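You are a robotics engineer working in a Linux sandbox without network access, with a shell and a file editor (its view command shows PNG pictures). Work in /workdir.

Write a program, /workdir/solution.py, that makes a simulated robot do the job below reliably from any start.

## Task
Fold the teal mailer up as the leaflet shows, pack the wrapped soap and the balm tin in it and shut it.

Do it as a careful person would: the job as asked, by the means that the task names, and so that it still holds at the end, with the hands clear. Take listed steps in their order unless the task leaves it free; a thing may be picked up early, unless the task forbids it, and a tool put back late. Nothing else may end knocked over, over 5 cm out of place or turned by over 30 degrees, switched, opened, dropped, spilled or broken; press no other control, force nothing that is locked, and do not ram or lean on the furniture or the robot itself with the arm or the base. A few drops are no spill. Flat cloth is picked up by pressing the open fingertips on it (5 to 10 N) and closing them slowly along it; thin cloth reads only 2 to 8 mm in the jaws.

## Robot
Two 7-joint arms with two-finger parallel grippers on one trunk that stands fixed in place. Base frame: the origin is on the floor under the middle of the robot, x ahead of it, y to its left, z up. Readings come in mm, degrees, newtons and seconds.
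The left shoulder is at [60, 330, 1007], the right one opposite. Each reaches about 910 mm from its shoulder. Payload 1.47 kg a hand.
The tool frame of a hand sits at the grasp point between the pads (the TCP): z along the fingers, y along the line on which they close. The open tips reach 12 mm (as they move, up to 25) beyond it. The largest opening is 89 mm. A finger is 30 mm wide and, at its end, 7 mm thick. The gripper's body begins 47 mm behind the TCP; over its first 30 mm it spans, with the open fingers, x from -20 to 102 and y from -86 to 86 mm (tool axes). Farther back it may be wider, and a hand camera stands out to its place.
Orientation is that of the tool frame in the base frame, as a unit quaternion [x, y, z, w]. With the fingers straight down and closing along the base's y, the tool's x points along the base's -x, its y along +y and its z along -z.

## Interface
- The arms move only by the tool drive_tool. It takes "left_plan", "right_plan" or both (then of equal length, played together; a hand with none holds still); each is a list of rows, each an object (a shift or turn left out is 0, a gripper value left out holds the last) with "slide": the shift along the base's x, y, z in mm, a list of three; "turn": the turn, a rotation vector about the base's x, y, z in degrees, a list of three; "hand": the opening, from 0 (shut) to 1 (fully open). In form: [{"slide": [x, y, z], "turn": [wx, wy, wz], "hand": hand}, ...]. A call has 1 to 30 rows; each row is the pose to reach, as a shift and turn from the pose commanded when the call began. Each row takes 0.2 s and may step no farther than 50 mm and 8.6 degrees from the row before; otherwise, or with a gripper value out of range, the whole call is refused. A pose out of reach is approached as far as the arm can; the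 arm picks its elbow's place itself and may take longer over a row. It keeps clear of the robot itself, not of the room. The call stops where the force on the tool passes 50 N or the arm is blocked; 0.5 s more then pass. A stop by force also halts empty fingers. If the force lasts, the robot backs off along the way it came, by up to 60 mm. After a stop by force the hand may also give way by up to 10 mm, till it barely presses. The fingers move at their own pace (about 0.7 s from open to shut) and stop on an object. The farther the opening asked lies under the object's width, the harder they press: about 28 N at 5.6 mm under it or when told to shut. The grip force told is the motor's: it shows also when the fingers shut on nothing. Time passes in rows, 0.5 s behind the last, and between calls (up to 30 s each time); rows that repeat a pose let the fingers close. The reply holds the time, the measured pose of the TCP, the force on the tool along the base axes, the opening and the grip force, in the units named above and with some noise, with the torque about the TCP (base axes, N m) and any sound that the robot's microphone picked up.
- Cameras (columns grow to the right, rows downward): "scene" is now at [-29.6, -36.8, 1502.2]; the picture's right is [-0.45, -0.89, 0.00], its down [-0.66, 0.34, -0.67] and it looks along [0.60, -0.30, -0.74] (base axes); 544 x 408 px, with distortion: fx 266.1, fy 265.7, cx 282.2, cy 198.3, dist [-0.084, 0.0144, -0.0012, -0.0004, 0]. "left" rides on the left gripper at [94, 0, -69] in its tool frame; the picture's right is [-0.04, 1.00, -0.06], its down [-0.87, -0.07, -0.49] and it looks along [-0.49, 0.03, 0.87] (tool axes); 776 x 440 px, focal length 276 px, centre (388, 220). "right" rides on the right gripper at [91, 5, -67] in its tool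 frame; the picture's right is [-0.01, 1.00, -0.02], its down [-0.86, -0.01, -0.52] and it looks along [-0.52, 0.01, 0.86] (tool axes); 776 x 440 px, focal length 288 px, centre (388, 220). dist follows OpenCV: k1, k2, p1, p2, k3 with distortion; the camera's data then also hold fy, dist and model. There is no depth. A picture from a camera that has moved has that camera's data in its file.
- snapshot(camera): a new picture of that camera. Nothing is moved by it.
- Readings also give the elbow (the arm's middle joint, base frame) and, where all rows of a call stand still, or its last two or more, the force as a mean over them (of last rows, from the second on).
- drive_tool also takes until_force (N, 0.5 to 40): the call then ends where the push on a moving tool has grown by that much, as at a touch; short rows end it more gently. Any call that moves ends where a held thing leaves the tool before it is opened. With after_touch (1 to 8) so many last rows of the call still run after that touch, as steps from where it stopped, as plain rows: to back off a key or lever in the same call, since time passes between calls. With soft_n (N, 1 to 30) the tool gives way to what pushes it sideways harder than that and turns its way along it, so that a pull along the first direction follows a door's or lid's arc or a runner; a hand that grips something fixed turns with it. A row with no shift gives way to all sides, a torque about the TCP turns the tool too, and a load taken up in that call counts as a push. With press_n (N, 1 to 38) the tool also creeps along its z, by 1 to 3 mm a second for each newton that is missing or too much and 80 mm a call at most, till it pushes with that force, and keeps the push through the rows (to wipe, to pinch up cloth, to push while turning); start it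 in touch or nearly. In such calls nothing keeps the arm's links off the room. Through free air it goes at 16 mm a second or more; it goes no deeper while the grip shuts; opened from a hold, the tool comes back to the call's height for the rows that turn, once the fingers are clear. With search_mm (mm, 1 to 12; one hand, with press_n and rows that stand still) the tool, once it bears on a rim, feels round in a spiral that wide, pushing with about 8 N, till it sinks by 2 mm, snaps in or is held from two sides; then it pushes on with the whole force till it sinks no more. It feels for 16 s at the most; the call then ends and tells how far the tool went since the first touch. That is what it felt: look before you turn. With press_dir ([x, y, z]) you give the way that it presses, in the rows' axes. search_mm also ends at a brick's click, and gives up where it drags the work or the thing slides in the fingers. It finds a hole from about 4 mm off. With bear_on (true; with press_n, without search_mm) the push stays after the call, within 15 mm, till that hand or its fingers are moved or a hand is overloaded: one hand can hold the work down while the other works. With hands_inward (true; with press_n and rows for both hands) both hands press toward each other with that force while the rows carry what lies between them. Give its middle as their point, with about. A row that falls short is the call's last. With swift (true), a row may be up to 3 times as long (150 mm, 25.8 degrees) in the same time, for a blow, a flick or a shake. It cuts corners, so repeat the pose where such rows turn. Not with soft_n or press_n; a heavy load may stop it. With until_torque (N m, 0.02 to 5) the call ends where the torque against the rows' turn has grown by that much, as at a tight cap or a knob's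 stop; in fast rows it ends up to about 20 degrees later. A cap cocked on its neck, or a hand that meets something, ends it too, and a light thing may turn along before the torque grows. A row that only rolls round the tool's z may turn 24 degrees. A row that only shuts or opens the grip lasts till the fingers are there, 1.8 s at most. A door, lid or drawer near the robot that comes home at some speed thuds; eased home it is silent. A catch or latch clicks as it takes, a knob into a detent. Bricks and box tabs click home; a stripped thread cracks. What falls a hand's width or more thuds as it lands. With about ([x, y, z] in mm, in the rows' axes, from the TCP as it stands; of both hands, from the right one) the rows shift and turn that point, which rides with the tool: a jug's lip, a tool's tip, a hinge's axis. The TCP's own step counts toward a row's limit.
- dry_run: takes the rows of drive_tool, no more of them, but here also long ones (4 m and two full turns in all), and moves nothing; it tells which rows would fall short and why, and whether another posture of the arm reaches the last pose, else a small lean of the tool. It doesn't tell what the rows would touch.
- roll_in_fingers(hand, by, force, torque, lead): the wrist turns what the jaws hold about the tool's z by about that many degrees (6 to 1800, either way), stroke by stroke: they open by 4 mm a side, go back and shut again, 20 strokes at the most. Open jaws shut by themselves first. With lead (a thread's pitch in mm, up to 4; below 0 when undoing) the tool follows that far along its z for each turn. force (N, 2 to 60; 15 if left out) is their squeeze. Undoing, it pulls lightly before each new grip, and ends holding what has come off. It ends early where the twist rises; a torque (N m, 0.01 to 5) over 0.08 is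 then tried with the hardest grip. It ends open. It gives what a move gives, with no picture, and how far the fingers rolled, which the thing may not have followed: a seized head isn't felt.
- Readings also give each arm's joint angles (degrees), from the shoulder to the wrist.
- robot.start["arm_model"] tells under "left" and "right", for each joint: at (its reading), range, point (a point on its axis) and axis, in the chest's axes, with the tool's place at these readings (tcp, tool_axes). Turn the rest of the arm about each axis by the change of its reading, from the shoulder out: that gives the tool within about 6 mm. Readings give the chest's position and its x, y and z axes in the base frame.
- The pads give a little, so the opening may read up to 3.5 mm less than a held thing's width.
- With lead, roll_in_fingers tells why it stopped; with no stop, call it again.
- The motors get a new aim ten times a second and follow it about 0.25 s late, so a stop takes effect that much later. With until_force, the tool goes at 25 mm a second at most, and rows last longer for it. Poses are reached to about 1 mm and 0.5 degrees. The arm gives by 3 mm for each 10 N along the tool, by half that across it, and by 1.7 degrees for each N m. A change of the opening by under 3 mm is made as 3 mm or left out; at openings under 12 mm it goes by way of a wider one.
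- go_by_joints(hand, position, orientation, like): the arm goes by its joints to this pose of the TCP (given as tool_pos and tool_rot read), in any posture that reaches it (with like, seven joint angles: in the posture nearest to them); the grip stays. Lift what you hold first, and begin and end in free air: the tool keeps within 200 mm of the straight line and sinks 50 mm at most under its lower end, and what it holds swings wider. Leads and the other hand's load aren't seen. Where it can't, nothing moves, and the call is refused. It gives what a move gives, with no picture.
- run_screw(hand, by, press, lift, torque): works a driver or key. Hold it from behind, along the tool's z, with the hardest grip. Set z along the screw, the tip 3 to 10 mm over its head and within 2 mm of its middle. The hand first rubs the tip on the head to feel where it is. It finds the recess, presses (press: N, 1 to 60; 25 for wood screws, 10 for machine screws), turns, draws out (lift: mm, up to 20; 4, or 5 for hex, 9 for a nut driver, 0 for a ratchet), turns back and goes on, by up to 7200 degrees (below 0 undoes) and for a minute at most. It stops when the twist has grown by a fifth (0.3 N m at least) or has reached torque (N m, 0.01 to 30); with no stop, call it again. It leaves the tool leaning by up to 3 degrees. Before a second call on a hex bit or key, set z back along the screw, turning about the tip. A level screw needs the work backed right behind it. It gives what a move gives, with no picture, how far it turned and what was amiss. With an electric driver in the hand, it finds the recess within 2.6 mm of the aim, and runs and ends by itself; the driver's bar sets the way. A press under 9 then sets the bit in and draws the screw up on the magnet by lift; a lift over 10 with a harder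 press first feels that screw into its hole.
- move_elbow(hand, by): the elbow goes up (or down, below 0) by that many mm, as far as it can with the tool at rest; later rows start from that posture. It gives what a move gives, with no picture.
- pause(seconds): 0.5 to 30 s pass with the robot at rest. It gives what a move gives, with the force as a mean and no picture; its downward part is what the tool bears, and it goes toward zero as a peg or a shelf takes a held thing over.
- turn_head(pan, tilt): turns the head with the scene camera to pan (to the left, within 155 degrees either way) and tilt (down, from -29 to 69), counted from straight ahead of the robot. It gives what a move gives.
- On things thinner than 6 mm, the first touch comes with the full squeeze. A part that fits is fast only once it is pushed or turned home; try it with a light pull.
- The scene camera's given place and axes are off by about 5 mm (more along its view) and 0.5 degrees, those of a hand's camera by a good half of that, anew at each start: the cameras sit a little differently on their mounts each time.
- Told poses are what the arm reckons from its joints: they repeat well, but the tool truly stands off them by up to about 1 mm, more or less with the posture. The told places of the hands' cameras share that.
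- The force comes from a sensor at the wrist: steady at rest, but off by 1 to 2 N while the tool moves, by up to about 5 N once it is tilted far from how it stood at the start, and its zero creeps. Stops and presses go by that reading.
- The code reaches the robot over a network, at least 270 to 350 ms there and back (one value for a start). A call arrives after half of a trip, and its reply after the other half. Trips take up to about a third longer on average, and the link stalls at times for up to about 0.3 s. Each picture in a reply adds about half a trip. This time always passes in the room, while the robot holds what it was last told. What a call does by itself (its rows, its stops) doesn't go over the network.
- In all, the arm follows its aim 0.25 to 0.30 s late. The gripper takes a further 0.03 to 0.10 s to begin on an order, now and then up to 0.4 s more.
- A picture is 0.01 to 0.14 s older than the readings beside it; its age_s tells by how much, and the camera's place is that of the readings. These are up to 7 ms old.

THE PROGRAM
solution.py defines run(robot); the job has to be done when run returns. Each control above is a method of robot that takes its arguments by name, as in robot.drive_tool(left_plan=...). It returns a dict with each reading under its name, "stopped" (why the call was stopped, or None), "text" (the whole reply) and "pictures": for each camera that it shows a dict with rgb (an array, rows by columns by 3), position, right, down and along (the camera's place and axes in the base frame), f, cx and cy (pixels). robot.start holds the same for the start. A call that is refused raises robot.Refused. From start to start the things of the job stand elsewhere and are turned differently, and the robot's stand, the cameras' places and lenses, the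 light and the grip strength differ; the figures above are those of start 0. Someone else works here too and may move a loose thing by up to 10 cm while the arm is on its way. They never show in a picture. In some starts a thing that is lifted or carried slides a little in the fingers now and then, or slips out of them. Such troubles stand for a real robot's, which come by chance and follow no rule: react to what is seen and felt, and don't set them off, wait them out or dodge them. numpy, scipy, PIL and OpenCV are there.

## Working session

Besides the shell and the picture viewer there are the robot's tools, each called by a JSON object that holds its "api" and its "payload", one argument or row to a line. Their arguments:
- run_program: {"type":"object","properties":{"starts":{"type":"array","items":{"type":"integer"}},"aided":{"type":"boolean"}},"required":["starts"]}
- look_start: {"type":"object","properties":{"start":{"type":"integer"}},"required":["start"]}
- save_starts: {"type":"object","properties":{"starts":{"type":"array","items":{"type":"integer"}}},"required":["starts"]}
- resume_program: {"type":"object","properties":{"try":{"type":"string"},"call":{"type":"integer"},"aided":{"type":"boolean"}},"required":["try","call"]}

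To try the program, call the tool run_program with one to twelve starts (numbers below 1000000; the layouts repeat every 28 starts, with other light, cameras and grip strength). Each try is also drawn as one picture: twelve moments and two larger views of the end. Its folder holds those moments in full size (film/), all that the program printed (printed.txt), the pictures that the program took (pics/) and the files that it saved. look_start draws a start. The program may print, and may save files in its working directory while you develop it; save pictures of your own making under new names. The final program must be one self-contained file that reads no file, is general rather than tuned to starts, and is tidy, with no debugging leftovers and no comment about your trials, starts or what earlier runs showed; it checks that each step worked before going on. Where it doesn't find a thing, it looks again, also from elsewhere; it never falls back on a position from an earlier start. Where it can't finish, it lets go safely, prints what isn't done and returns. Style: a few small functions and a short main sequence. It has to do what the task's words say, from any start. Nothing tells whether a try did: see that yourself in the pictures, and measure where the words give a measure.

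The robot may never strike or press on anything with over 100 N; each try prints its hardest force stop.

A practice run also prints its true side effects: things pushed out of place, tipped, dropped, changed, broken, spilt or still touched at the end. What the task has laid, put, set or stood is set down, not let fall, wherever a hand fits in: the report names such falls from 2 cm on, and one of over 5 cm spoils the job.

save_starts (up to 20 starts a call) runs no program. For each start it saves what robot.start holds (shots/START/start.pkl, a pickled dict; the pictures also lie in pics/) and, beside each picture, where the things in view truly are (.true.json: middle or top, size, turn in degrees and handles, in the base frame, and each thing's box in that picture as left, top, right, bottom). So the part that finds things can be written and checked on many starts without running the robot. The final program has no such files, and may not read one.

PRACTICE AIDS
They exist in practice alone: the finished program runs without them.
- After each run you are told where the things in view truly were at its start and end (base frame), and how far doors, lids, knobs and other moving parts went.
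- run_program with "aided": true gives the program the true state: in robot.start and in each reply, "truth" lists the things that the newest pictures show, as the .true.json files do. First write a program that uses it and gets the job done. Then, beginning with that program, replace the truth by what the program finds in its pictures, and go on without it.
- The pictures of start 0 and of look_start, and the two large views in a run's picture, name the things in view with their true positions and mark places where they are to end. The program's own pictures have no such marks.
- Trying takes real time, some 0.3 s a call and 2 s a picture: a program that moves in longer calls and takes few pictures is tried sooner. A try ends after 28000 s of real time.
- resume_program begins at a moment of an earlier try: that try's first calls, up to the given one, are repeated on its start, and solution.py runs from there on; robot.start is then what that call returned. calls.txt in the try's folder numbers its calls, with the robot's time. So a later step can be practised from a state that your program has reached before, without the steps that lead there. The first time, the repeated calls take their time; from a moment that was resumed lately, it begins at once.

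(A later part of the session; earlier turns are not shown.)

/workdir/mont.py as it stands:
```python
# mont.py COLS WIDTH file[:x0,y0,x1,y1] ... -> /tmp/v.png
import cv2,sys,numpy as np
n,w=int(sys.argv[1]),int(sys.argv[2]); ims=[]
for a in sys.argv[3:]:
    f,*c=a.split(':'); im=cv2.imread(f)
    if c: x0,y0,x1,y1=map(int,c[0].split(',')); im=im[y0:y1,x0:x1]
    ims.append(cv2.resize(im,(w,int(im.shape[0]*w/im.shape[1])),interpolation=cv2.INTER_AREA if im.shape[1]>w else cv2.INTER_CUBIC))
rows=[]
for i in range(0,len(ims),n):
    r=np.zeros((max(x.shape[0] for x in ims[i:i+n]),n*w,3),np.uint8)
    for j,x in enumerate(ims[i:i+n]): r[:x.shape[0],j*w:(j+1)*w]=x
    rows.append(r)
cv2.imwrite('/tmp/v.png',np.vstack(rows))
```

View /tmp/v.png

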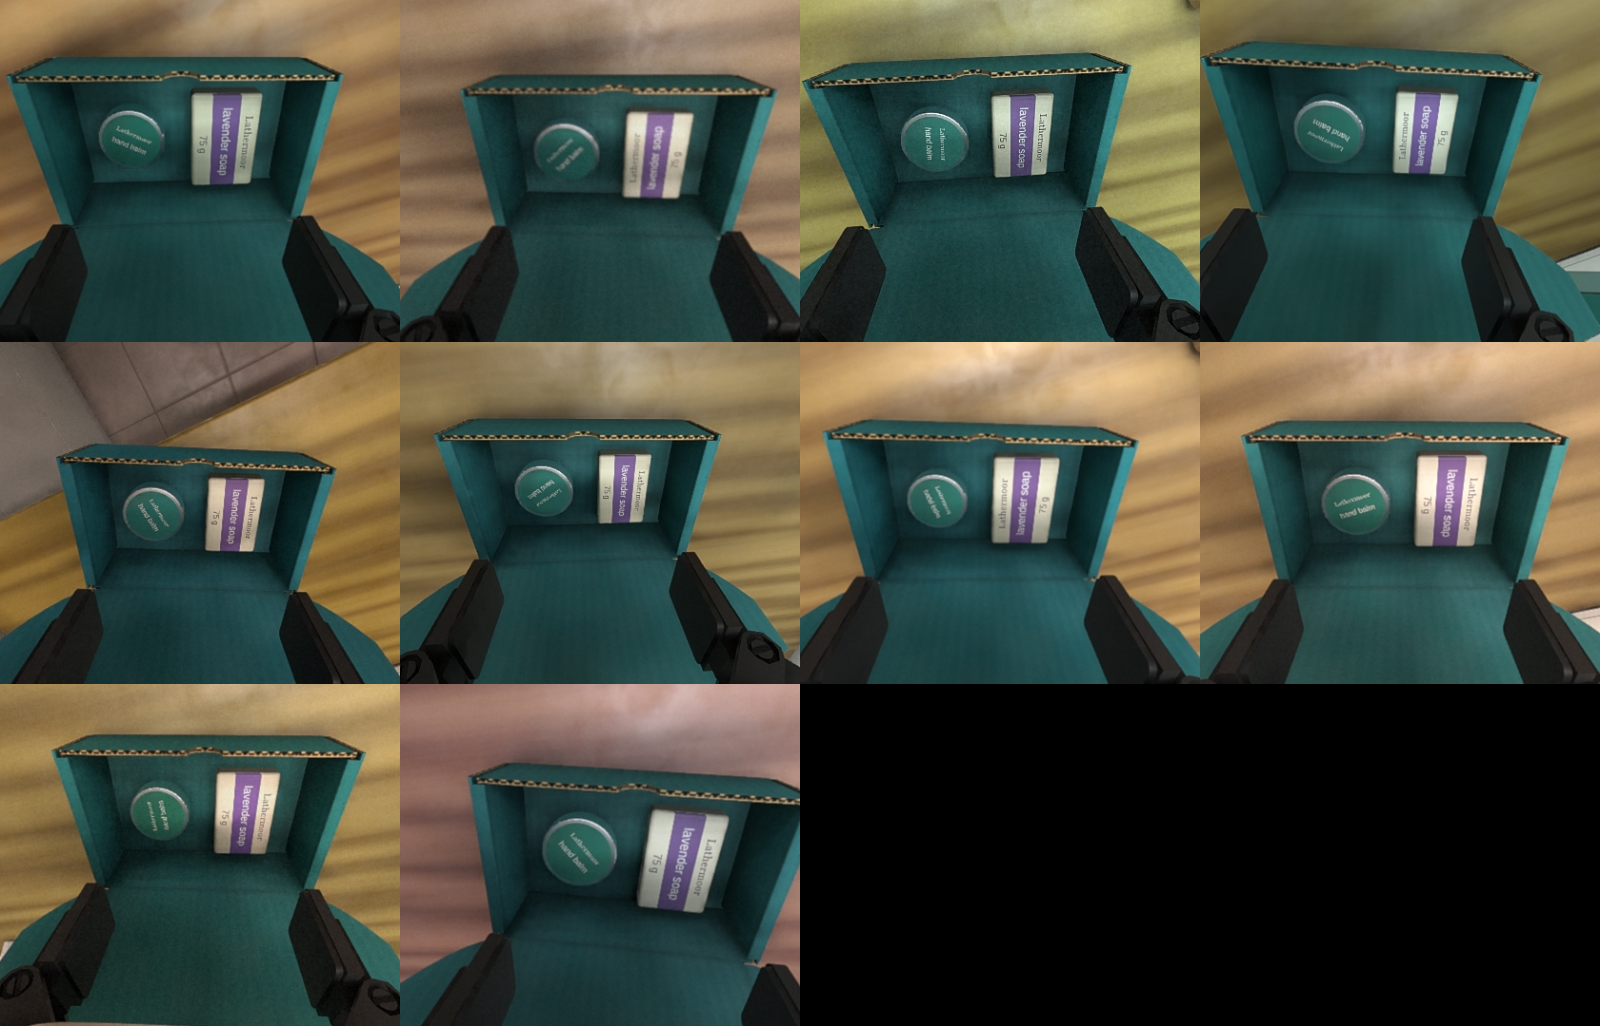

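```bash
cd /workdir && python3 mont.py 4 400 $(for d in runs/099_start*; do ls $d/pics/*scene.png | sort -t/ -k4 -n | tail -1; done)
```

```text
(no output)
```

View /tmp/v.png

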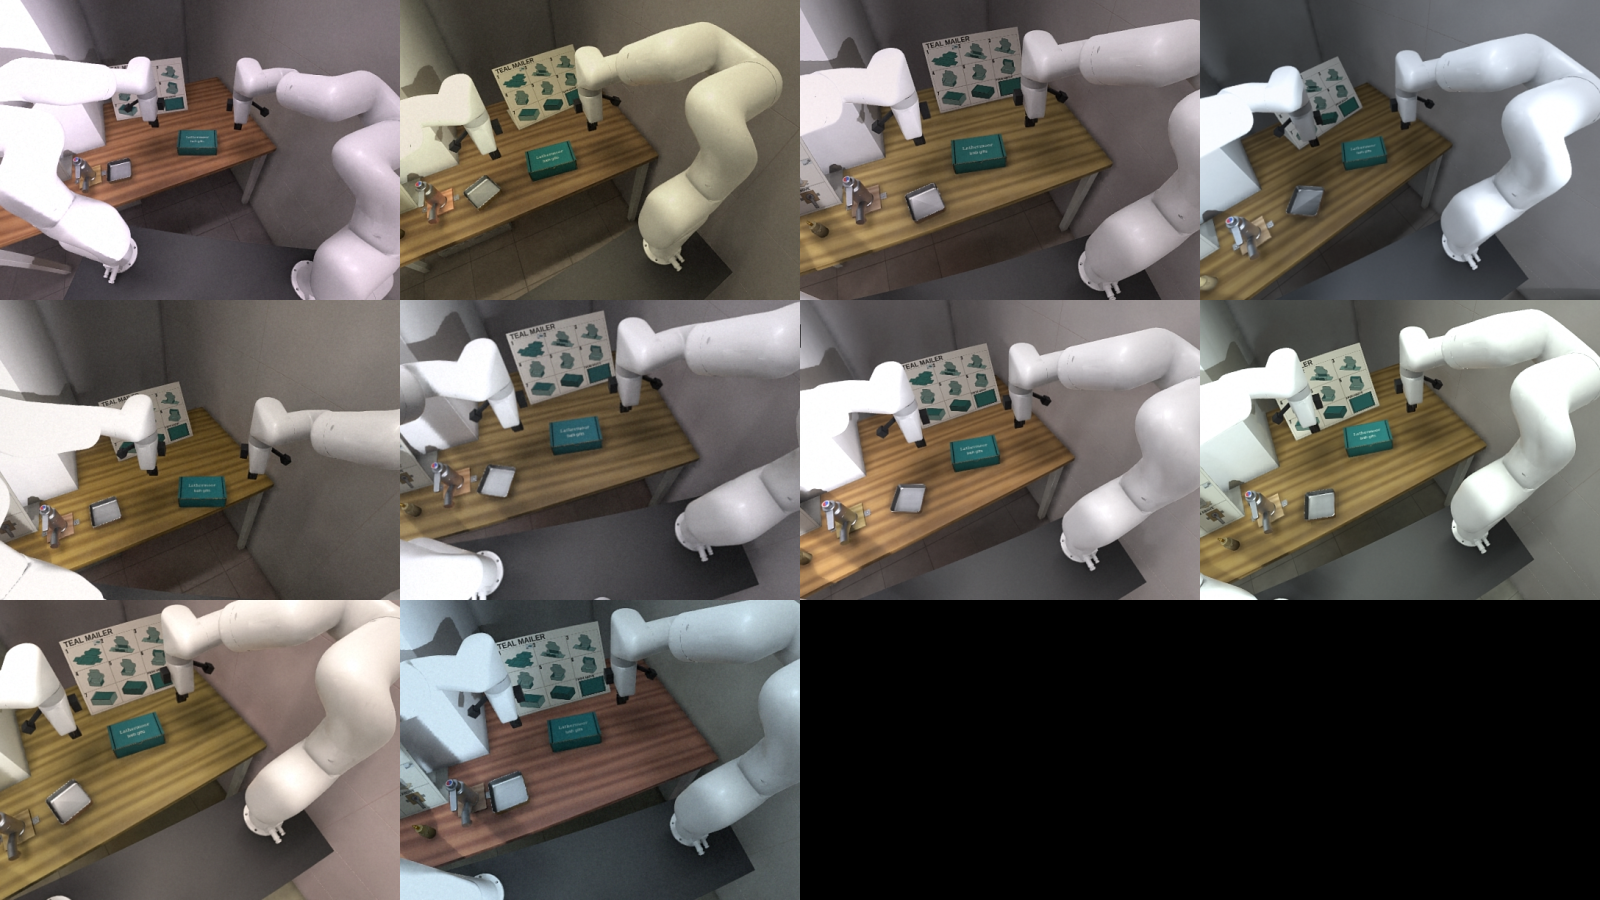

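{"api": "run_program", "payload": {
  "starts": [120,121,122,123,124,125,126,127,128,129]
}}

```text
start 120: the program ran to its end; ended at 1090 s after 466 calls; force stops 0; side effects: none; picture: runs/100_start120/film.png
truly, at the start (base frame, mm): teal mailer middle [453.0, -254.0, 748.0], turned -112.0 degrees; wrapped soap middle [553.0, -550.0, 756.0], turned -98.0 degrees; teal mailer inside top [457.0, -255.0, 750.0], turned -112.0 degrees; balm tin middle [446.0, -587.0, 756.0], turned 76.0 degrees; scrap tin middle [391.0, 16.0, 761.0], turned -36.0 degrees; teal mailer left front ear middle [417.0, -116.0, 748.0], turned to -0.0 degrees (shut 90.0, open 0.0); teal mailer right inner wall middle [384.0, -428.0, 748.0], turned to 0.0 degrees (shut 90.0, open 0.0); teal mailer right wall top middle [396.0, -398.0, 748.0], turned to 0.0 degrees (shut 90.0, open 0.0); teal mailer left wall top middle [511.0, -109.0, 748.0], turned to 0.0 degrees (shut 90.0, open 0.0); knurled top nut middle [421.0, 252.0, 884.0], turned -83.0 degrees; teal mailer left inner wall middle [523.0, -79.0, 748.0], turned to 0.0 degrees (shut 90.0, open 0.0); teal mailer left outer wall middle [499.0, -139.0, 748.0], turned to -0.0 degrees (shut 90.0, open 0.0); chrome handle middle [389.0, 247.0, 867.0], turned -83.0 degrees; teal mailer right outer wall middle [408.0, -368.0, 748.0], turned to -0.0 degrees (shut 90.0, open 0.0); teal mailer right back ear middle [490.0, -392.0, 748.0], turned to 0.0 degrees (shut 90.0, open 0.0); teal mailer front wall middle [374.0, -222.0, 748.0], turned to 0.0 degrees (shut 90.0, open 0.0)
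truly, at the end (base frame, mm): teal mailer right wall top middle [535.0, -250.0, 808.0], turned to 89.0 degrees (shut 90.0, open 0.0); teal mailer left wall top middle [573.0, -74.0, 807.0], turned to 91.5 degrees (shut 90.0, open 0.0); teal mailer right outer wall middle [535.0, -253.0, 778.0], turned to 89.5 degrees (shut 90.0, open 0.0); teal mailer right lid wing middle [538.0, -242.0, 783.0], turned to 89.0 degrees (shut 90.0, open 0.0); teal mailer left outer wall middle [574.0, -70.0, 778.0], turned to 89.5 degrees (shut 90.0, open 0.0); teal mailer left lid wing middle [572.0, -81.0, 784.0], turned to 89.0 degrees (shut 90.0, open 0.0); teal mailer lid middle [555.0, -162.0, 805.0], turned to 91.5 degrees (shut 90.0, open 0.0); teal mailer front wall middle [499.0, -150.0, 778.0], turned to 89.5 degrees (shut 90.0, open 0.0); scrap tin middle [391.0, 16.0, 761.0], turned -36.0 degrees; teal mailer back wall middle [609.0, -174.0, 778.0], turned to 90.9 degrees (shut 90.0, open 0.0); knurled top nut middle [421.0, 252.0, 884.0], turned -83.0 degrees; chrome handle middle [389.0, 247.0, 867.0], turned -83.0 degrees; chrome dome middle [421.0, 252.0, 840.0], turned -83.0 degrees; leaflet middle [881.0, -119.0, 880.0], turned -86.0 degrees
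truly, parts that move: teal mailer left front ear turns from 90 (shut) to 0 (open) degrees: -0 at the start, -6.5 to 136.7 on the way, 89.5 at the end; teal mailer right inner wall turns from 90 (shut) to 0 (open) degrees: 0 at the start, 0 to 109.2 on the way, 90.3 at the end; teal mailer right wall top turns from 90 (shut) to 0 (open) degrees: 0 at the start, 0 to 99.2 on the way, 89 at the end; teal mailer left wall top turns from 90 (shut) to 0 (open) degrees: 0 at the start, -0.3 to 98.9 on the way, 91.5 at the end; teal mailer left inner wall turns from 90 (shut) to 0 (open) degrees: 0 at the start, 0 to 109 on the way, 87.8 at the end; teal mailer left outer wall turns from 90 (shut) to 0 (open) degrees: -0 at the start, -0 to 94.6 on the way, 89.5 at the end; teal mailer right outer wall turns from 90 (shut) to 0 (open) degrees: -0 at the start, -0 to 93.1 on the way, 89.5 at the end; teal mailer right back ear turns from 90 (shut) to 0 (open) degrees: 0 at the start, -5.8 to 131.1 on the way, 89.5 at the end
The mailer is folded, packed and shut.

start 121: the program ran to its end; ended at 1210 s after 554 calls; force stops 0; side effects: none; picture: runs/100_start121/film.png
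truly, at the start (base frame, mm): teal mailer middle [440.0, -144.0, 736.0], turned -23.0 degrees; wrapped soap middle [599.0, -393.0, 744.0], turned -100.0 degrees; teal mailer inside top [441.0, -141.0, 738.0], turned -23.0 degrees; balm tin middle [501.0, -371.0, 744.0], turned -4.0 degrees; teal mailer back wall middle [473.0, -65.0, 736.0], turned to -0.0 degrees (shut 90.0, open 0.0); teal mailer lid middle [506.0, 13.0, 736.0], turned to -0.0 degrees (shut 90.0, open 0.0); teal mailer left lid wing middle [411.0, 54.0, 736.0], turned to 0.0 degrees (shut 90.0, open 0.0); teal mailer left back ear middle [367.0, -21.0, 736.0], turned to 0.0 degrees (shut 90.0, open 0.0); teal mailer tuck flap middle [538.0, 87.0, 736.0], turned to -0.0 degrees (shut 90.0, open 0.0); teal mailer right lid wing middle [602.0, -27.0, 736.0], turned to 0.0 degrees (shut 90.0, open 0.0); teal mailer right back ear middle [579.0, -111.0, 736.0], turned to 0.0 degrees (shut 90.0, open 0.0); teal mailer left outer wall middle [327.0, -96.0, 736.0], turned to -0.0 degrees (shut 90.0, open 0.0); teal mailer left wall top middle [296.0, -83.0, 736.0], turned to -0.0 degrees (shut 90.0, open 0.0); teal mailer right outer wall middle [553.0, -192.0, 736.0], turned to -0.0 degrees (shut 90.0, open 0.0); teal mailer left inner wall middle [267.0, -71.0, 736.0], turned to -0.0 degrees (shut 90.0, open 0.0); teal mailer front wall middle [406.0, -223.0, 736.0], turned to 0.0 degrees (shut 90.0, open 0.0)
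truly, at the end (base frame, mm): teal mailer right wall top middle [521.0, -198.0, 795.0], turned to 87.4 degrees (shut 90.0, open 0.0); teal mailer left wall top middle [550.0, -20.0, 795.0], turned to 91.6 degrees (shut 90.0, open 0.0); teal mailer right outer wall middle [521.0, -202.0, 766.0], turned to 89.5 degrees (shut 90.0, open 0.0); teal mailer right lid wing middle [523.0, -191.0, 771.0], turned to 89.0 degrees (shut 90.0, open 0.0); teal mailer left outer wall middle [551.0, -17.0, 766.0], turned to 89.5 degrees (shut 90.0, open 0.0); teal mailer right inner wall middle [522.0, -194.0, 766.0], turned to 91.9 degrees (shut 90.0, open 0.0); teal mailer left lid wing middle [549.0, -28.0, 771.0], turned to 89.0 degrees (shut 90.0, open 0.0); teal mailer left inner wall middle [549.0, -24.0, 766.0], turned to 87.8 degrees (shut 90.0, open 0.0); teal mailer lid middle [536.0, -109.0, 793.0], turned to 91.5 degrees (shut 90.0, open 0.0); teal mailer front wall middle [480.0, -100.0, 765.0], turned to 89.5 degrees (shut 90.0, open 0.0); teal mailer back wall middle [591.0, -118.0, 766.0], turned to 90.9 degrees (shut 90.0, open 0.0); scrap tin middle [381.0, 177.0, 749.0], turned -127.0 degrees; knurled top nut middle [454.0, 331.0, 871.0], turned -90.0 degrees; chrome handle middle [421.0, 331.0, 855.0], turned -90.0 degrees; chrome dome middle [454.0, 331.0, 828.0], turned -90.0 degrees; leaflet middle [858.0, -147.0, 867.0], turned -89.0 degrees
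truly, parts that move: teal mailer back wall turns from 90 (shut) to 0 (open) degrees: -0 at the start, -0 to 91.5 on the way, 90.9 at the end; teal mailer lid turns from 90 (shut) to 0 (open) degrees: -0 at the start, -5.9 to 91.5 on the way, 91.5 at the end; teal mailer left lid wing turns from 90 (shut) to 0 (open) degrees: 0 at the start, 0 to 131.6 on the way, 89 at the end; teal mailer left back ear turns from 90 (shut) to 0 (open) degrees: 0 at the start, -5.5 to 133.4 on the way, 89.5 at the end; teal mailer tuck flap turns from 90 (shut) to 0 (open) degrees: -0 at the start, -0 to 125.6 on the way, 88.1 at the end; teal mailer right lid wing turns from 90 (shut) to 0 (open) degrees: 0 at the start, -2.8 to 131.2 on the way, 89 at the end; teal mailer right back ear turns from 90 (shut) to 0 (open) degrees: 0 at the start, -5.5 to 130.2 on the way, 89.5 at the end; teal mailer left outer wall turns from 90 (shut) to 0 (open) degrees: -0 at the start, -0 to 94.2 on the way, 89.5 at the end
pack: the right hand has no grip on the balm tin
pack: the balm tin is not where it was
The mailer is folded, packed and shut.

start 122: the program ran to its end; ended at 1281 s after 553 calls; force stops 0; side effects: none; picture: runs/100_start122/film.png
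truly, at the start (base frame, mm): teal mailer middle [578.0, -21.0, 749.0], turned -121.0 degrees; wrapped soap middle [547.0, -400.0, 756.0], turned -138.0 degrees; teal mailer inside top [582.0, -23.0, 750.0], turned -121.0 degrees; balm tin middle [526.0, -306.0, 756.0], turned 23.0 degrees; teal mailer front wall middle [505.0, 23.0, 749.0], turned to 0.0 degrees (shut 90.0, open 0.0); teal mailer left front ear middle [565.0, 121.0, 749.0], turned to -0.0 degrees (shut 90.0, open 0.0); scrap tin middle [451.0, 221.0, 761.0], turned -62.0 degrees; teal mailer right front ear middle [447.0, -76.0, 749.0], turned to -0.0 degrees (shut 90.0, open 0.0); teal mailer left outer wall middle [642.0, 84.0, 749.0], turned to -0.0 degrees (shut 90.0, open 0.0); teal mailer left wall top middle [658.0, 113.0, 749.0], turned to 0.0 degrees (shut 90.0, open 0.0); teal mailer right outer wall middle [515.0, -127.0, 749.0], turned to -0.0 degrees (shut 90.0, open 0.0); teal mailer left inner wall middle [675.0, 140.0, 749.0], turned to 0.0 degrees (shut 90.0, open 0.0); knurled top nut middle [425.0, 413.0, 884.0], turned -77.0 degrees; chrome handle middle [394.0, 406.0, 867.0], turned -77.0 degrees; teal mailer right wall top middle [498.0, -155.0, 749.0], turned to 0.0 degrees (shut 90.0, open 0.0); teal mailer back wall middle [652.0, -65.0, 749.0], turned to -0.0 degrees (shut 90.0, open 0.0)
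truly, at the end (base frame, mm): teal mailer right wall top middle [513.0, -176.0, 808.0], turned to 91.0 degrees (shut 90.0, open 0.0); teal mailer left wall top middle [531.0, 3.0, 808.0], turned to 91.3 degrees (shut 90.0, open 0.0); teal mailer right outer wall middle [513.0, -180.0, 779.0], turned to 89.5 degrees (shut 90.0, open 0.0); teal mailer right lid wing middle [515.0, -169.0, 784.0], turned to 89.0 degrees (shut 90.0, open 0.0); teal mailer left outer wall middle [531.0, 6.0, 779.0], turned to 89.5 degrees (shut 90.0, open 0.0); teal mailer left lid wing middle [531.0, -5.0, 784.0], turned to 89.0 degrees (shut 90.0, open 0.0); teal mailer lid middle [523.0, -87.0, 806.0], turned to 91.5 degrees (shut 90.0, open 0.0); scrap tin middle [451.0, 221.0, 761.0], turned -62.0 degrees; teal mailer front wall middle [465.0, -81.0, 778.0], turned to 89.5 degrees (shut 90.0, open 0.0); teal mailer tuck flap middle [469.0, -82.0, 777.0], turned to 88.1 degrees (shut 90.0, open 0.0); teal mailer back wall middle [578.0, -92.0, 779.0], turned to 90.9 degrees (shut 90.0, open 0.0); knurled top nut middle [425.0, 413.0, 884.0], turned -77.0 degrees; chrome handle middle [394.0, 406.0, 867.0], turned -77.0 degrees; chrome dome middle [425.0, 413.0, 841.0], turned -77.0 degrees
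truly, parts that move: teal mailer front wall turns from 90 (shut) to 0 (open) degrees: 0 at the start, 0 to 138.1 on the way, 89.5 at the end; teal mailer left front ear turns from 90 (shut) to 0 (open) degrees: -0 at the start, -6.8 to 137.5 on the way, 89.5 at the end; teal mailer right front ear turns from 90 (shut) to 0 (open) degrees: -0 at the start, -6.8 to 130.6 on the way, 89.5 at the end; teal mailer left outer wall turns from 90 (shut) to 0 (open) degrees: -0 at the start, -0 to 94.4 on the way, 89.5 at the end; teal mailer left wall top turns from 90 (shut) to 0 (open) degrees: 0 at the start, -0.3 to 99.5 on the way, 91.3 at the end; teal mailer right outer wall turns from 90 (shut) to 0 (open) degrees: -0 at the start, -0 to 93.5 on the way, 89.5 at the end; teal mailer left inner wall turns from 90 (shut) to 0 (open) degrees: 0 at the start, 0 to 108.7 on the way, 88 at the end; teal mailer right wall top turns from 90 (shut) to 0 (open) degrees: 0 at the start, 0 to 99.3 on the way, 91 at the end
The mailer is folded, packed and shut.

start 123: the program ran to its end; ended at 803 s after 332 calls; force stops 0; side effects: none; picture: runs/100_start123/film.png
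truly, at the start (base frame, mm): teal mailer middle [416.0, -54.0, 749.0], turned -61.0 degrees; wrapped soap middle [678.0, -199.0, 756.0], turned 153.0 degrees; teal mailer inside top [420.0, -52.0, 750.0], turned -61.0 degrees; balm tin middle [646.0, -386.0, 757.0], turned 66.0 degrees; teal mailer right front ear middle [398.0, -196.0, 749.0], turned to -0.0 degrees (shut 90.0, open 0.0); teal mailer left outer wall middle [357.0, 53.0, 749.0], turned to -0.0 degrees (shut 90.0, open 0.0); teal mailer left wall top middle [341.0, 82.0, 749.0], turned to 0.0 degrees (shut 90.0, open 0.0); teal mailer left back ear middle [435.0, 87.0, 749.0], turned to 0.0 degrees (shut 90.0, open 0.0); teal mailer right inner wall middle [508.0, -219.0, 749.0], turned to 0.0 degrees (shut 90.0, open 0.0); teal mailer left inner wall middle [325.0, 110.0, 749.0], turned to 0.0 degrees (shut 90.0, open 0.0); teal mailer right wall top middle [492.0, -191.0, 749.0], turned to 0.0 degrees (shut 90.0, open 0.0); teal mailer left front ear middle [287.0, 5.0, 749.0], turned to -0.0 degrees (shut 90.0, open 0.0); teal mailer back wall middle [492.0, -12.0, 749.0], turned to -0.0 degrees (shut 90.0, open 0.0); teal mailer right outer wall middle [476.0, -162.0, 749.0], turned to -0.0 degrees (shut 90.0, open 0.0); teal mailer front wall middle [341.0, -96.0, 749.0], turned to 0.0 degrees (shut 90.0, open 0.0); teal mailer left lid wing middle [516.0, 119.0, 749.0], turned to 0.0 degrees (shut 90.0, open 0.0)
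truly, at the end (base frame, mm): teal mailer middle [523.0, -56.0, 749.0], turned -106.0 degrees; wrapped soap middle [678.0, -199.0, 756.0], turned 153.0 degrees; teal mailer inside top [527.0, -58.0, 750.0], turned -106.0 degrees; balm tin middle [646.0, -386.0, 757.0], turned 66.0 degrees; teal mailer left inner wall middle [565.0, 90.0, 823.0], turned to 1.3 degrees (shut 90.0, open 0.0); teal mailer left lid wing middle [620.0, 23.0, 862.0], turned to -0.4 degrees (shut 90.0, open 0.0); teal mailer right lid wing middle [562.0, -176.0, 863.0], turned to 1.3 degrees (shut 90.0, open 0.0); teal mailer left wall top middle [560.0, 72.0, 797.0], turned to 4.0 degrees (shut 90.0, open 0.0); teal mailer right wall top middle [498.0, -143.0, 809.0], turned to 71.4 degrees (shut 90.0, open 0.0); teal mailer left outer wall middle [554.0, 52.0, 771.0], turned to 49.8 degrees (shut 90.0, open 0.0); teal mailer left front ear middle [519.0, 39.0, 776.0], turned to 87.8 degrees (shut 90.0, open 0.0); teal mailer right outer wall middle [497.0, -146.0, 778.0], turned to 89.8 degrees (shut 90.0, open 0.0); teal mailer right inner wall middle [499.0, -140.0, 781.0], turned to 107.6 degrees (shut 90.0, open 0.0); teal mailer left back ear middle [583.0, 24.0, 780.0], turned to 80.8 degrees (shut 90.0, open 0.0); teal mailer right back ear middle [532.0, -153.0, 780.0], turned to 89.5 degrees (shut 90.0, open 0.0); teal mailer tuck flap middle [602.0, -79.0, 942.0], turned to 0.0 degrees (shut 90.0, open 0.0)
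truly, parts that move: teal mailer right front ear turns from 90 (shut) to 0 (open) degrees: -0 at the start, -7.8 to 133.2 on the way, 89.5 at the end; teal mailer left outer wall turns from 90 (shut) to 0 (open) degrees: -0 at the start, -0 to 94.5 on the way, 49.8 at the end; teal mailer left wall top turns from 90 (shut) to 0 (open) degrees: 0 at the start, -0.3 to 15.3 on the way, 4 at the end; teal mailer left back ear turns from 90 (shut) to 0 (open) degrees: 0 at the start, -5.4 to 134.1 on the way, 80.8 at the end; teal mailer right inner wall turns from 90 (shut) to 0 (open) degrees: 0 at the start, 0 to 109.9 on the way, 107.6 at the end; teal mailer left inner wall turns from 90 (shut) to 0 (open) degrees: 0 at the start, 0 to 12.4 on the way, 1.3 at the end; teal mailer right wall top turns from 90 (shut) to 0 (open) degrees: 0 at the start, 0 to 99.4 on the way, 71.4 at the end; teal mailer left front ear turns from 90 (shut) to 0 (open) degrees: -0 at the start, -7.8 to 137.4 on the way, 87.8 at the end
lock_side: the walls do not come upright
lock_side: the walls do not come upright
lock_side: the walls do not come upright
lock_side: the walls do not come upright
Not done: could not lock the right inner wall, so the mailer is not packed and shut.

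start 124: the program ran to its end; ended at 1199 s after 521 calls; force stops 0; side effects: none; picture: runs/100_start124/film.png
truly, at the start (base frame, mm): teal mailer middle [540.0, -237.0, 736.0], turned -33.0 degrees; wrapped soap middle [503.0, -470.0, 745.0], turned -63.0 degrees; teal mailer inside top [542.0, -234.0, 738.0], turned -33.0 degrees; balm tin middle [650.0, -497.0, 744.0], turned 26.0 degrees; scrap tin middle [403.0, 78.0, 749.0], turned -89.0 degrees; teal mailer left lid wing middle [545.0, -37.0, 736.0], turned to 0.0 degrees (shut 90.0, open 0.0); teal mailer left back ear middle [489.0, -104.0, 736.0], turned to 0.0 degrees (shut 90.0, open 0.0); teal mailer left inner wall middle [381.0, -136.0, 736.0], turned to 0.0 degrees (shut 90.0, open 0.0); teal mailer left wall top middle [409.0, -153.0, 736.0], turned to 0.0 degrees (shut 90.0, open 0.0); teal mailer left outer wall middle [436.0, -171.0, 736.0], turned to -0.0 degrees (shut 90.0, open 0.0); teal mailer front wall middle [493.0, -310.0, 736.0], turned to 0.0 degrees (shut 90.0, open 0.0); teal mailer right front ear middle [591.0, -371.0, 736.0], turned to -0.0 degrees (shut 90.0, open 0.0); teal mailer lid middle [632.0, -94.0, 736.0], turned to -0.0 degrees (shut 90.0, open 0.0); knurled top nut middle [405.0, 309.0, 871.0], turned -76.0 degrees; teal mailer back wall middle [586.0, -165.0, 736.0], turned to -0.0 degrees (shut 90.0, open 0.0); chrome handle middle [373.0, 302.0, 855.0], turned -76.0 degrees
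truly, at the end (base frame, mm): teal mailer right wall top middle [541.0, -252.0, 795.0], turned to 88.3 degrees (shut 90.0, open 0.0); teal mailer left wall top middle [581.0, -77.0, 795.0], turned to 90.2 degrees (shut 90.0, open 0.0); teal mailer right outer wall middle [540.0, -256.0, 766.0], turned to 89.5 degrees (shut 90.0, open 0.0); teal mailer right lid wing middle [543.0, -245.0, 771.0], turned to 89.0 degrees (shut 90.0, open 0.0); teal mailer left outer wall middle [582.0, -73.0, 766.0], turned to 89.5 degrees (shut 90.0, open 0.0); teal mailer left lid wing middle [580.0, -84.0, 771.0], turned to 89.0 degrees (shut 90.0, open 0.0); teal mailer lid middle [562.0, -165.0, 793.0], turned to 91.5 degrees (shut 90.0, open 0.0); teal mailer front wall middle [506.0, -152.0, 766.0], turned to 89.4 degrees (shut 90.0, open 0.0); teal mailer tuck flap middle [509.0, -152.0, 765.0], turned to 88.1 degrees (shut 90.0, open 0.0); scrap tin middle [404.0, 83.0, 749.0], turned -84.0 degrees; teal mailer back wall middle [616.0, -177.0, 766.0], turned to 90.9 degrees (shut 90.0, open 0.0); knurled top nut middle [405.0, 309.0, 871.0], turned -76.0 degrees; chrome handle middle [373.0, 302.0, 855.0], turned -76.0 degrees; chrome dome middle [405.0, 309.0, 828.0], turned -76.0 degrees; leaflet middle [903.0, -77.0, 867.0], turned -67.0 degrees
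truly, parts that move: teal mailer left lid wing turns from 90 (shut) to 0 (open) degrees: 0 at the start, 0 to 132.5 on the way, 89 at the end; teal mailer left back ear turns from 90 (shut) to 0 (open) degrees: 0 at the start, -3.2 to 131.1 on the way, 89.5 at the end; teal mailer left inner wall turns from 90 (shut) to 0 (open) degrees: 0 at the start, 0 to 109.4 on the way, 89.2 at the end; teal mailer left wall top turns from 90 (shut) to 0 (open) degrees: 0 at the start, -0.3 to 99.2 on the way, 90.2 at the end; teal mailer left outer wall turns from 90 (shut) to 0 (open) degrees: -0 at the start, -0 to 94.8 on the way, 89.5 at the end; teal mailer front wall turns from 90 (shut) to 0 (open) degrees: 0 at the start, 0 to 136.4 on the way, 89.4 at the end; teal mailer right front ear turns from 90 (shut) to 0 (open) degrees: -0 at the start, -3.5 to 132.9 on the way, 89.5 at the end; teal mailer lid turns from 90 (shut) to 0 (open) degrees: -0 at the start, -2.5 to 91.5 on the way, 91.5 at the end
The mailer is folded, packed and shut.

start 125: the program ran to its end; ended at 1203 s after 535 calls; force stops 0; side effects: none; picture: runs/100_start125/film.png
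truly, at the start (base frame, mm): teal mailer middle [489.0, -284.0, 735.0], turned 19.0 degrees; wrapped soap middle [454.0, -496.0, 743.0], turned -10.0 degrees; teal mailer inside top [488.0, -280.0, 736.0], turned 19.0 degrees; balm tin middle [592.0, -543.0, 742.0], turned -35.0 degrees; teal mailer left front ear middle [407.0, -401.0, 735.0], turned to -0.0 degrees (shut 90.0, open 0.0); teal mailer tuck flap middle [409.0, -46.0, 735.0], turned to -0.0 degrees (shut 90.0, open 0.0); teal mailer lid middle [435.0, -122.0, 735.0], turned to -0.0 degrees (shut 90.0, open 0.0); teal mailer left lid wing middle [336.0, -154.0, 735.0], turned to 0.0 degrees (shut 90.0, open 0.0); teal mailer front wall middle [516.0, -365.0, 735.0], turned to 0.0 degrees (shut 90.0, open 0.0); scrap tin middle [381.0, 55.0, 747.0], turned -86.0 degrees; teal mailer left wall top middle [341.0, -333.0, 735.0], turned to 0.0 degrees (shut 90.0, open 0.0); teal mailer left outer wall middle [373.0, -323.0, 735.0], turned to -0.0 degrees (shut 90.0, open 0.0); teal mailer left inner wall middle [311.0, -344.0, 735.0], turned to 0.0 degrees (shut 90.0, open 0.0); teal mailer right lid wing middle [533.0, -88.0, 735.0], turned to 0.0 degrees (shut 90.0, open 0.0); teal mailer back wall middle [462.0, -202.0, 735.0], turned to -0.0 degrees (shut 90.0, open 0.0); teal mailer left back ear middle [353.0, -240.0, 735.0], turned to 0.0 degrees (shut 90.0, open 0.0)
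truly, at the end (base frame, mm): teal mailer right wall top middle [539.0, -251.0, 794.0], turned to 89.5 degrees (shut 90.0, open 0.0); teal mailer left wall top middle [586.0, -77.0, 794.0], turned to 87.3 degrees (shut 90.0, open 0.0); teal mailer right outer wall middle [538.0, -254.0, 764.0], turned to 89.5 degrees (shut 90.0, open 0.0); teal mailer right lid wing middle [542.0, -244.0, 770.0], turned to 89.0 degrees (shut 90.0, open 0.0); teal mailer left outer wall middle [587.0, -74.0, 764.0], turned to 89.5 degrees (shut 90.0, open 0.0); teal mailer left lid wing middle [585.0, -85.0, 770.0], turned to 89.0 degrees (shut 90.0, open 0.0); teal mailer left inner wall middle [585.0, -80.0, 765.0], turned to 92.0 degrees (shut 90.0, open 0.0); teal mailer lid middle [563.0, -164.0, 791.0], turned to 91.5 degrees (shut 90.0, open 0.0); teal mailer front wall middle [508.0, -149.0, 764.0], turned to 89.4 degrees (shut 90.0, open 0.0); teal mailer back wall middle [617.0, -178.0, 764.0], turned to 90.9 degrees (shut 90.0, open 0.0); scrap tin middle [381.0, 55.0, 747.0], turned -86.0 degrees; knurled top nut middle [425.0, 256.0, 870.0], turned -90.0 degrees; chrome dome middle [425.0, 256.0, 826.0], turned -90.0 degrees; chrome handle middle [392.0, 255.0, 853.0], turned -90.0 degrees; leaflet middle [837.0, -242.0, 866.0], turned -90.0 degrees
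truly, parts that move: teal mailer left front ear turns from 90 (shut) to 0 (open) degrees: -0 at the start, -6.7 to 137.2 on the way, 89.5 at the end; teal mailer tuck flap turns from 90 (shut) to 0 (open) degrees: -0 at the start, -0 to 126.9 on the way, 88.1 at the end; teal mailer lid turns from 90 (shut) to 0 (open) degrees: -0 at the start, -5.9 to 91.5 on the way, 91.5 at the end; teal mailer left lid wing turns from 90 (shut) to 0 (open) degrees: 0 at the start, 0 to 130.6 on the way, 89 at the end; teal mailer front wall turns from 90 (shut) to 0 (open) degrees: 0 at the start, 0 to 138 on the way, 89.4 at the end; teal mailer left wall top turns from 90 (shut) to 0 (open) degrees: 0 at the start, -0.3 to 99 on the way, 87.3 at the end; teal mailer left outer wall turns from 90 (shut) to 0 (open) degrees: -0 at the start, -0 to 94.3 on the way, 89.5 at the end; teal mailer left inner wall turns from 90 (shut) to 0 (open) degrees: 0 at the start, 0 to 107.7 on the way, 92 at the end
The mailer is folded, packed and shut.

start 126: the program ran to its end; ended at 1104 s after 480 calls; force stops 0; side effects: none; picture: runs/100_start126/film.png
truly, at the start (base frame, mm): teal mailer middle [455.0, -230.0, 736.0], turned -91.0 degrees; wrapped soap middle [630.0, -450.0, 744.0], turned -6.0 degrees; teal mailer inside top [459.0, -230.0, 738.0], turned -91.0 degrees; balm tin middle [364.0, -426.0, 743.0], turned 76.0 degrees; teal mailer left wall top middle [458.0, -74.0, 736.0], turned to 0.0 degrees (shut 90.0, open 0.0); teal mailer left inner wall middle [459.0, -42.0, 736.0], turned to 0.0 degrees (shut 90.0, open 0.0); teal mailer left outer wall middle [458.0, -107.0, 736.0], turned to -0.0 degrees (shut 90.0, open 0.0); teal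 mailer left back ear middle [542.0, -117.0, 736.0], turned to 0.0 degrees (shut 90.0, open 0.0); teal mailer left front ear middle [373.0, -114.0, 736.0], turned to -0.0 degrees (shut 90.0, open 0.0); teal mailer left lid wing middle [628.0, -130.0, 736.0], turned to 0.0 degrees (shut 90.0, open 0.0); teal mailer back wall middle [541.0, -232.0, 736.0], turned to -0.0 degrees (shut 90.0, open 0.0); teal mailer front wall middle [370.0, -229.0, 736.0], turned to 0.0 degrees (shut 90.0, open 0.0); teal mailer lid middle [626.0, -233.0, 736.0], turned to -0.0 degrees (shut 90.0, open 0.0); teal mailer right front ear middle [369.0, -343.0, 736.0], turned to -0.0 degrees (shut 90.0, open 0.0); teal mailer right inner wall middle [452.0, -418.0, 736.0], turned to 0.0 degrees (shut 90.0, open 0.0); scrap tin middle [501.0, 212.0, 749.0], turned -107.0 degrees
truly, at the end (base frame, mm): teal mailer right wall top middle [541.0, -249.0, 795.0], turned to 89.7 degrees (shut 90.0, open 0.0); teal mailer left wall top middle [588.0, -75.0, 795.0], turned to 91.2 degrees (shut 90.0, open 0.0); teal mailer right outer wall middle [540.0, -252.0, 766.0], turned to 89.5 degrees (shut 90.0, open 0.0); teal mailer right lid wing middle [544.0, -242.0, 771.0], turned to 89.0 degrees (shut 90.0, open 0.0); teal mailer left outer wall middle [588.0, -71.0, 766.0], turned to 89.5 degrees (shut 90.0, open 0.0); teal mailer left lid wing middle [586.0, -82.0, 771.0], turned to 89.0 degrees (shut 90.0, open 0.0); teal mailer left inner wall middle [587.0, -78.0, 766.0], turned to 88.1 degrees (shut 90.0, open 0.0); teal mailer lid middle [565.0, -162.0, 793.0], turned to 91.5 degrees (shut 90.0, open 0.0); teal mailer front wall middle [510.0, -147.0, 766.0], turned to 89.5 degrees (shut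 90.0, open 0.0); teal mailer back wall middle [618.0, -176.0, 766.0], turned to 90.9 degrees (shut 90.0, open 0.0); scrap tin middle [501.0, 212.0, 749.0], turned -107.0 degrees; knurled top nut middle [540.0, 350.0, 871.0], turned -92.0 degrees; chrome handle middle [508.0, 351.0, 855.0], turned -92.0 degrees; chrome dome middle [540.0, 350.0, 828.0], turned -92.0 degrees; leaflet middle [907.0, -164.0, 867.0], turned -82.0 degrees
truly, parts that move: teal mailer left wall top turns from 90 (shut) to 0 (open) degrees: 0 at the start, -0.3 to 99.5 on the way, 91.2 at the end; teal mailer left inner wall turns from 90 (shut) to 0 (open) degrees: 0 at the start, 0 to 108.6 on the way, 88.1 at the end; teal mailer left outer wall turns from 90 (shut) to 0 (open) degrees: -0 at the start, -0 to 94.8 on the way, 89.5 at the end; teal mailer left back ear turns from 90 (shut) to 0 (open) degrees: 0 at the start, -5.8 to 134.6 on the way, 89.5 at the end; teal mailer left front ear turns from 90 (shut) to 0 (open) degrees: -0 at the start, -3.6 to 137.8 on the way, 89.5 at the end; teal mailer left lid wing turns from 90 (shut) to 0 (open) degrees: 0 at the start, 0 to 131 on the way, 89 at the end; teal mailer back wall turns from 90 (shut) to 0 (open) degrees: -0 at the start, -0 to 92.4 on the way, 90.9 at the end; teal mailer front wall turns from 90 (shut) to 0 (open) degrees: 0 at the start, 0 to 136.4 on the way, 89.5 at the end
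The mailer is folded, packed and shut.

start 127: the program ran to its end; ended at 1154 s after 508 calls; force stops 0; side effects: none; picture: runs/100_start127/film.png
truly, at the start (base frame, mm): teal mailer middle [439.0, -208.0, 744.0], turned -157.0 degrees; wrapped soap middle [281.0, -604.0, 752.0], turned -46.0 degrees; teal mailer inside top [440.0, -211.0, 745.0], turned -157.0 degrees; balm tin middle [309.0, -459.0, 751.0], turned 39.0 degrees; teal mailer right lid wing middle [409.0, -406.0, 744.0], turned to 0.0 degrees (shut 90.0, open 0.0); teal mailer tuck flap middle [535.0, -439.0, 744.0], turned to -0.0 degrees (shut 90.0, open 0.0); teal mailer lid middle [504.0, -365.0, 744.0], turned to -0.0 degrees (shut 90.0, open 0.0); teal mailer right back ear middle [365.0, -330.0, 744.0], turned to 0.0 degrees (shut 90.0, open 0.0); teal mailer back wall middle [472.0, -287.0, 744.0], turned to -0.0 degrees (shut 90.0, open 0.0); teal mailer front wall middle [406.0, -128.0, 744.0], turned to 0.0 degrees (shut 90.0, open 0.0); knurled top nut middle [490.0, 230.0, 879.0], turned -99.0 degrees; scrap tin middle [449.0, 83.0, 756.0], turned -74.0 degrees; chrome handle middle [458.0, 234.0, 862.0], turned -99.0 degrees; teal mailer left front ear middle [512.0, -85.0, 744.0], turned to -0.0 degrees (shut 90.0, open 0.0); teal mailer left lid wing middle [600.0, -326.0, 744.0], turned to 0.0 degrees (shut 90.0, open 0.0); chrome dome middle [490.0, 230.0, 836.0], turned -99.0 degrees
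truly, at the end (base frame, mm): teal mailer right wall top middle [541.0, -247.0, 803.0], turned to 87.6 degrees (shut 90.0, open 0.0); teal mailer left wall top middle [578.0, -70.0, 803.0], turned to 89.0 degrees (shut 90.0, open 0.0); teal mailer right outer wall middle [541.0, -250.0, 773.0], turned to 89.5 degrees (shut 90.0, open 0.0); teal mailer right lid wing middle [543.0, -239.0, 779.0], turned to 89.0 degrees (shut 90.0, open 0.0); teal mailer left outer wall middle [579.0, -67.0, 773.0], turned to 89.5 degrees (shut 90.0, open 0.0); teal mailer right inner wall middle [542.0, -243.0, 774.0], turned to 91.7 degrees (shut 90.0, open 0.0); teal mailer left lid wing middle [577.0, -78.0, 779.0], turned to 89.0 degrees (shut 90.0, open 0.0); teal mailer left inner wall middle [577.0, -74.0, 774.0], turned to 90.3 degrees (shut 90.0, open 0.0); scrap tin middle [449.0, 83.0, 756.0], turned -74.0 degrees; knurled top nut middle [490.0, 230.0, 879.0], turned -99.0 degrees; teal mailer lid middle [560.0, -159.0, 800.0], turned to 91.5 degrees (shut 90.0, open 0.0); chrome handle middle [458.0, 234.0, 862.0], turned -99.0 degrees; chrome dome middle [490.0, 230.0, 836.0], turned -99.0 degrees; teal mailer front wall middle [504.0, -147.0, 773.0], turned to 89.4 degrees (shut 90.0, open 0.0); teal mailer back wall middle [615.0, -170.0, 773.0], turned to 90.9 degrees (shut 90.0, open 0.0); leaflet middle [824.0, -298.0, 875.0], turned -100.0 degrees
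truly, parts that move: teal mailer right lid wing turns from 90 (shut) to 0 (open) degrees: 0 at the start, -2.3 to 129.8 on the way, 89 at the end; teal mailer tuck flap turns from 90 (shut) to 0 (open) degrees: -0 at the start, -0 to 126.4 on the way, 88.1 at the end; teal mailer lid turns from 90 (shut) to 0 (open) degrees: -0 at the start, -4.4 to 91.5 on the way, 91.5 at the end; teal mailer right back ear turns from 90 (shut) to 0 (open) degrees: 0 at the start, -5.3 to 126.5 on the way, 89.5 at the end; teal mailer back wall turns from 90 (shut) to 0 (open) degrees: -0 at the start, -0 to 91.3 on the way, 90.9 at the end; teal mailer front wall turns from 90 (shut) to 0 (open) degrees: 0 at the start, 0 to 137.7 on the way, 89.4 at the end; teal mailer left front ear turns from 90 (shut) to 0 (open) degrees: -0 at the start, -6 to 136.2 on the way, 89.5 at the end; teal mailer left lid wing turns from 90 (shut) to 0 (open) degrees: 0 at the start, 0 to 131.3 on the way, 89 at the end
The mailer is folded, packed and shut.

start 128: the program ran to its end; ended at 1067 s after 466 calls; force stops 0; side effects: none; picture: runs/100_start128/film.png
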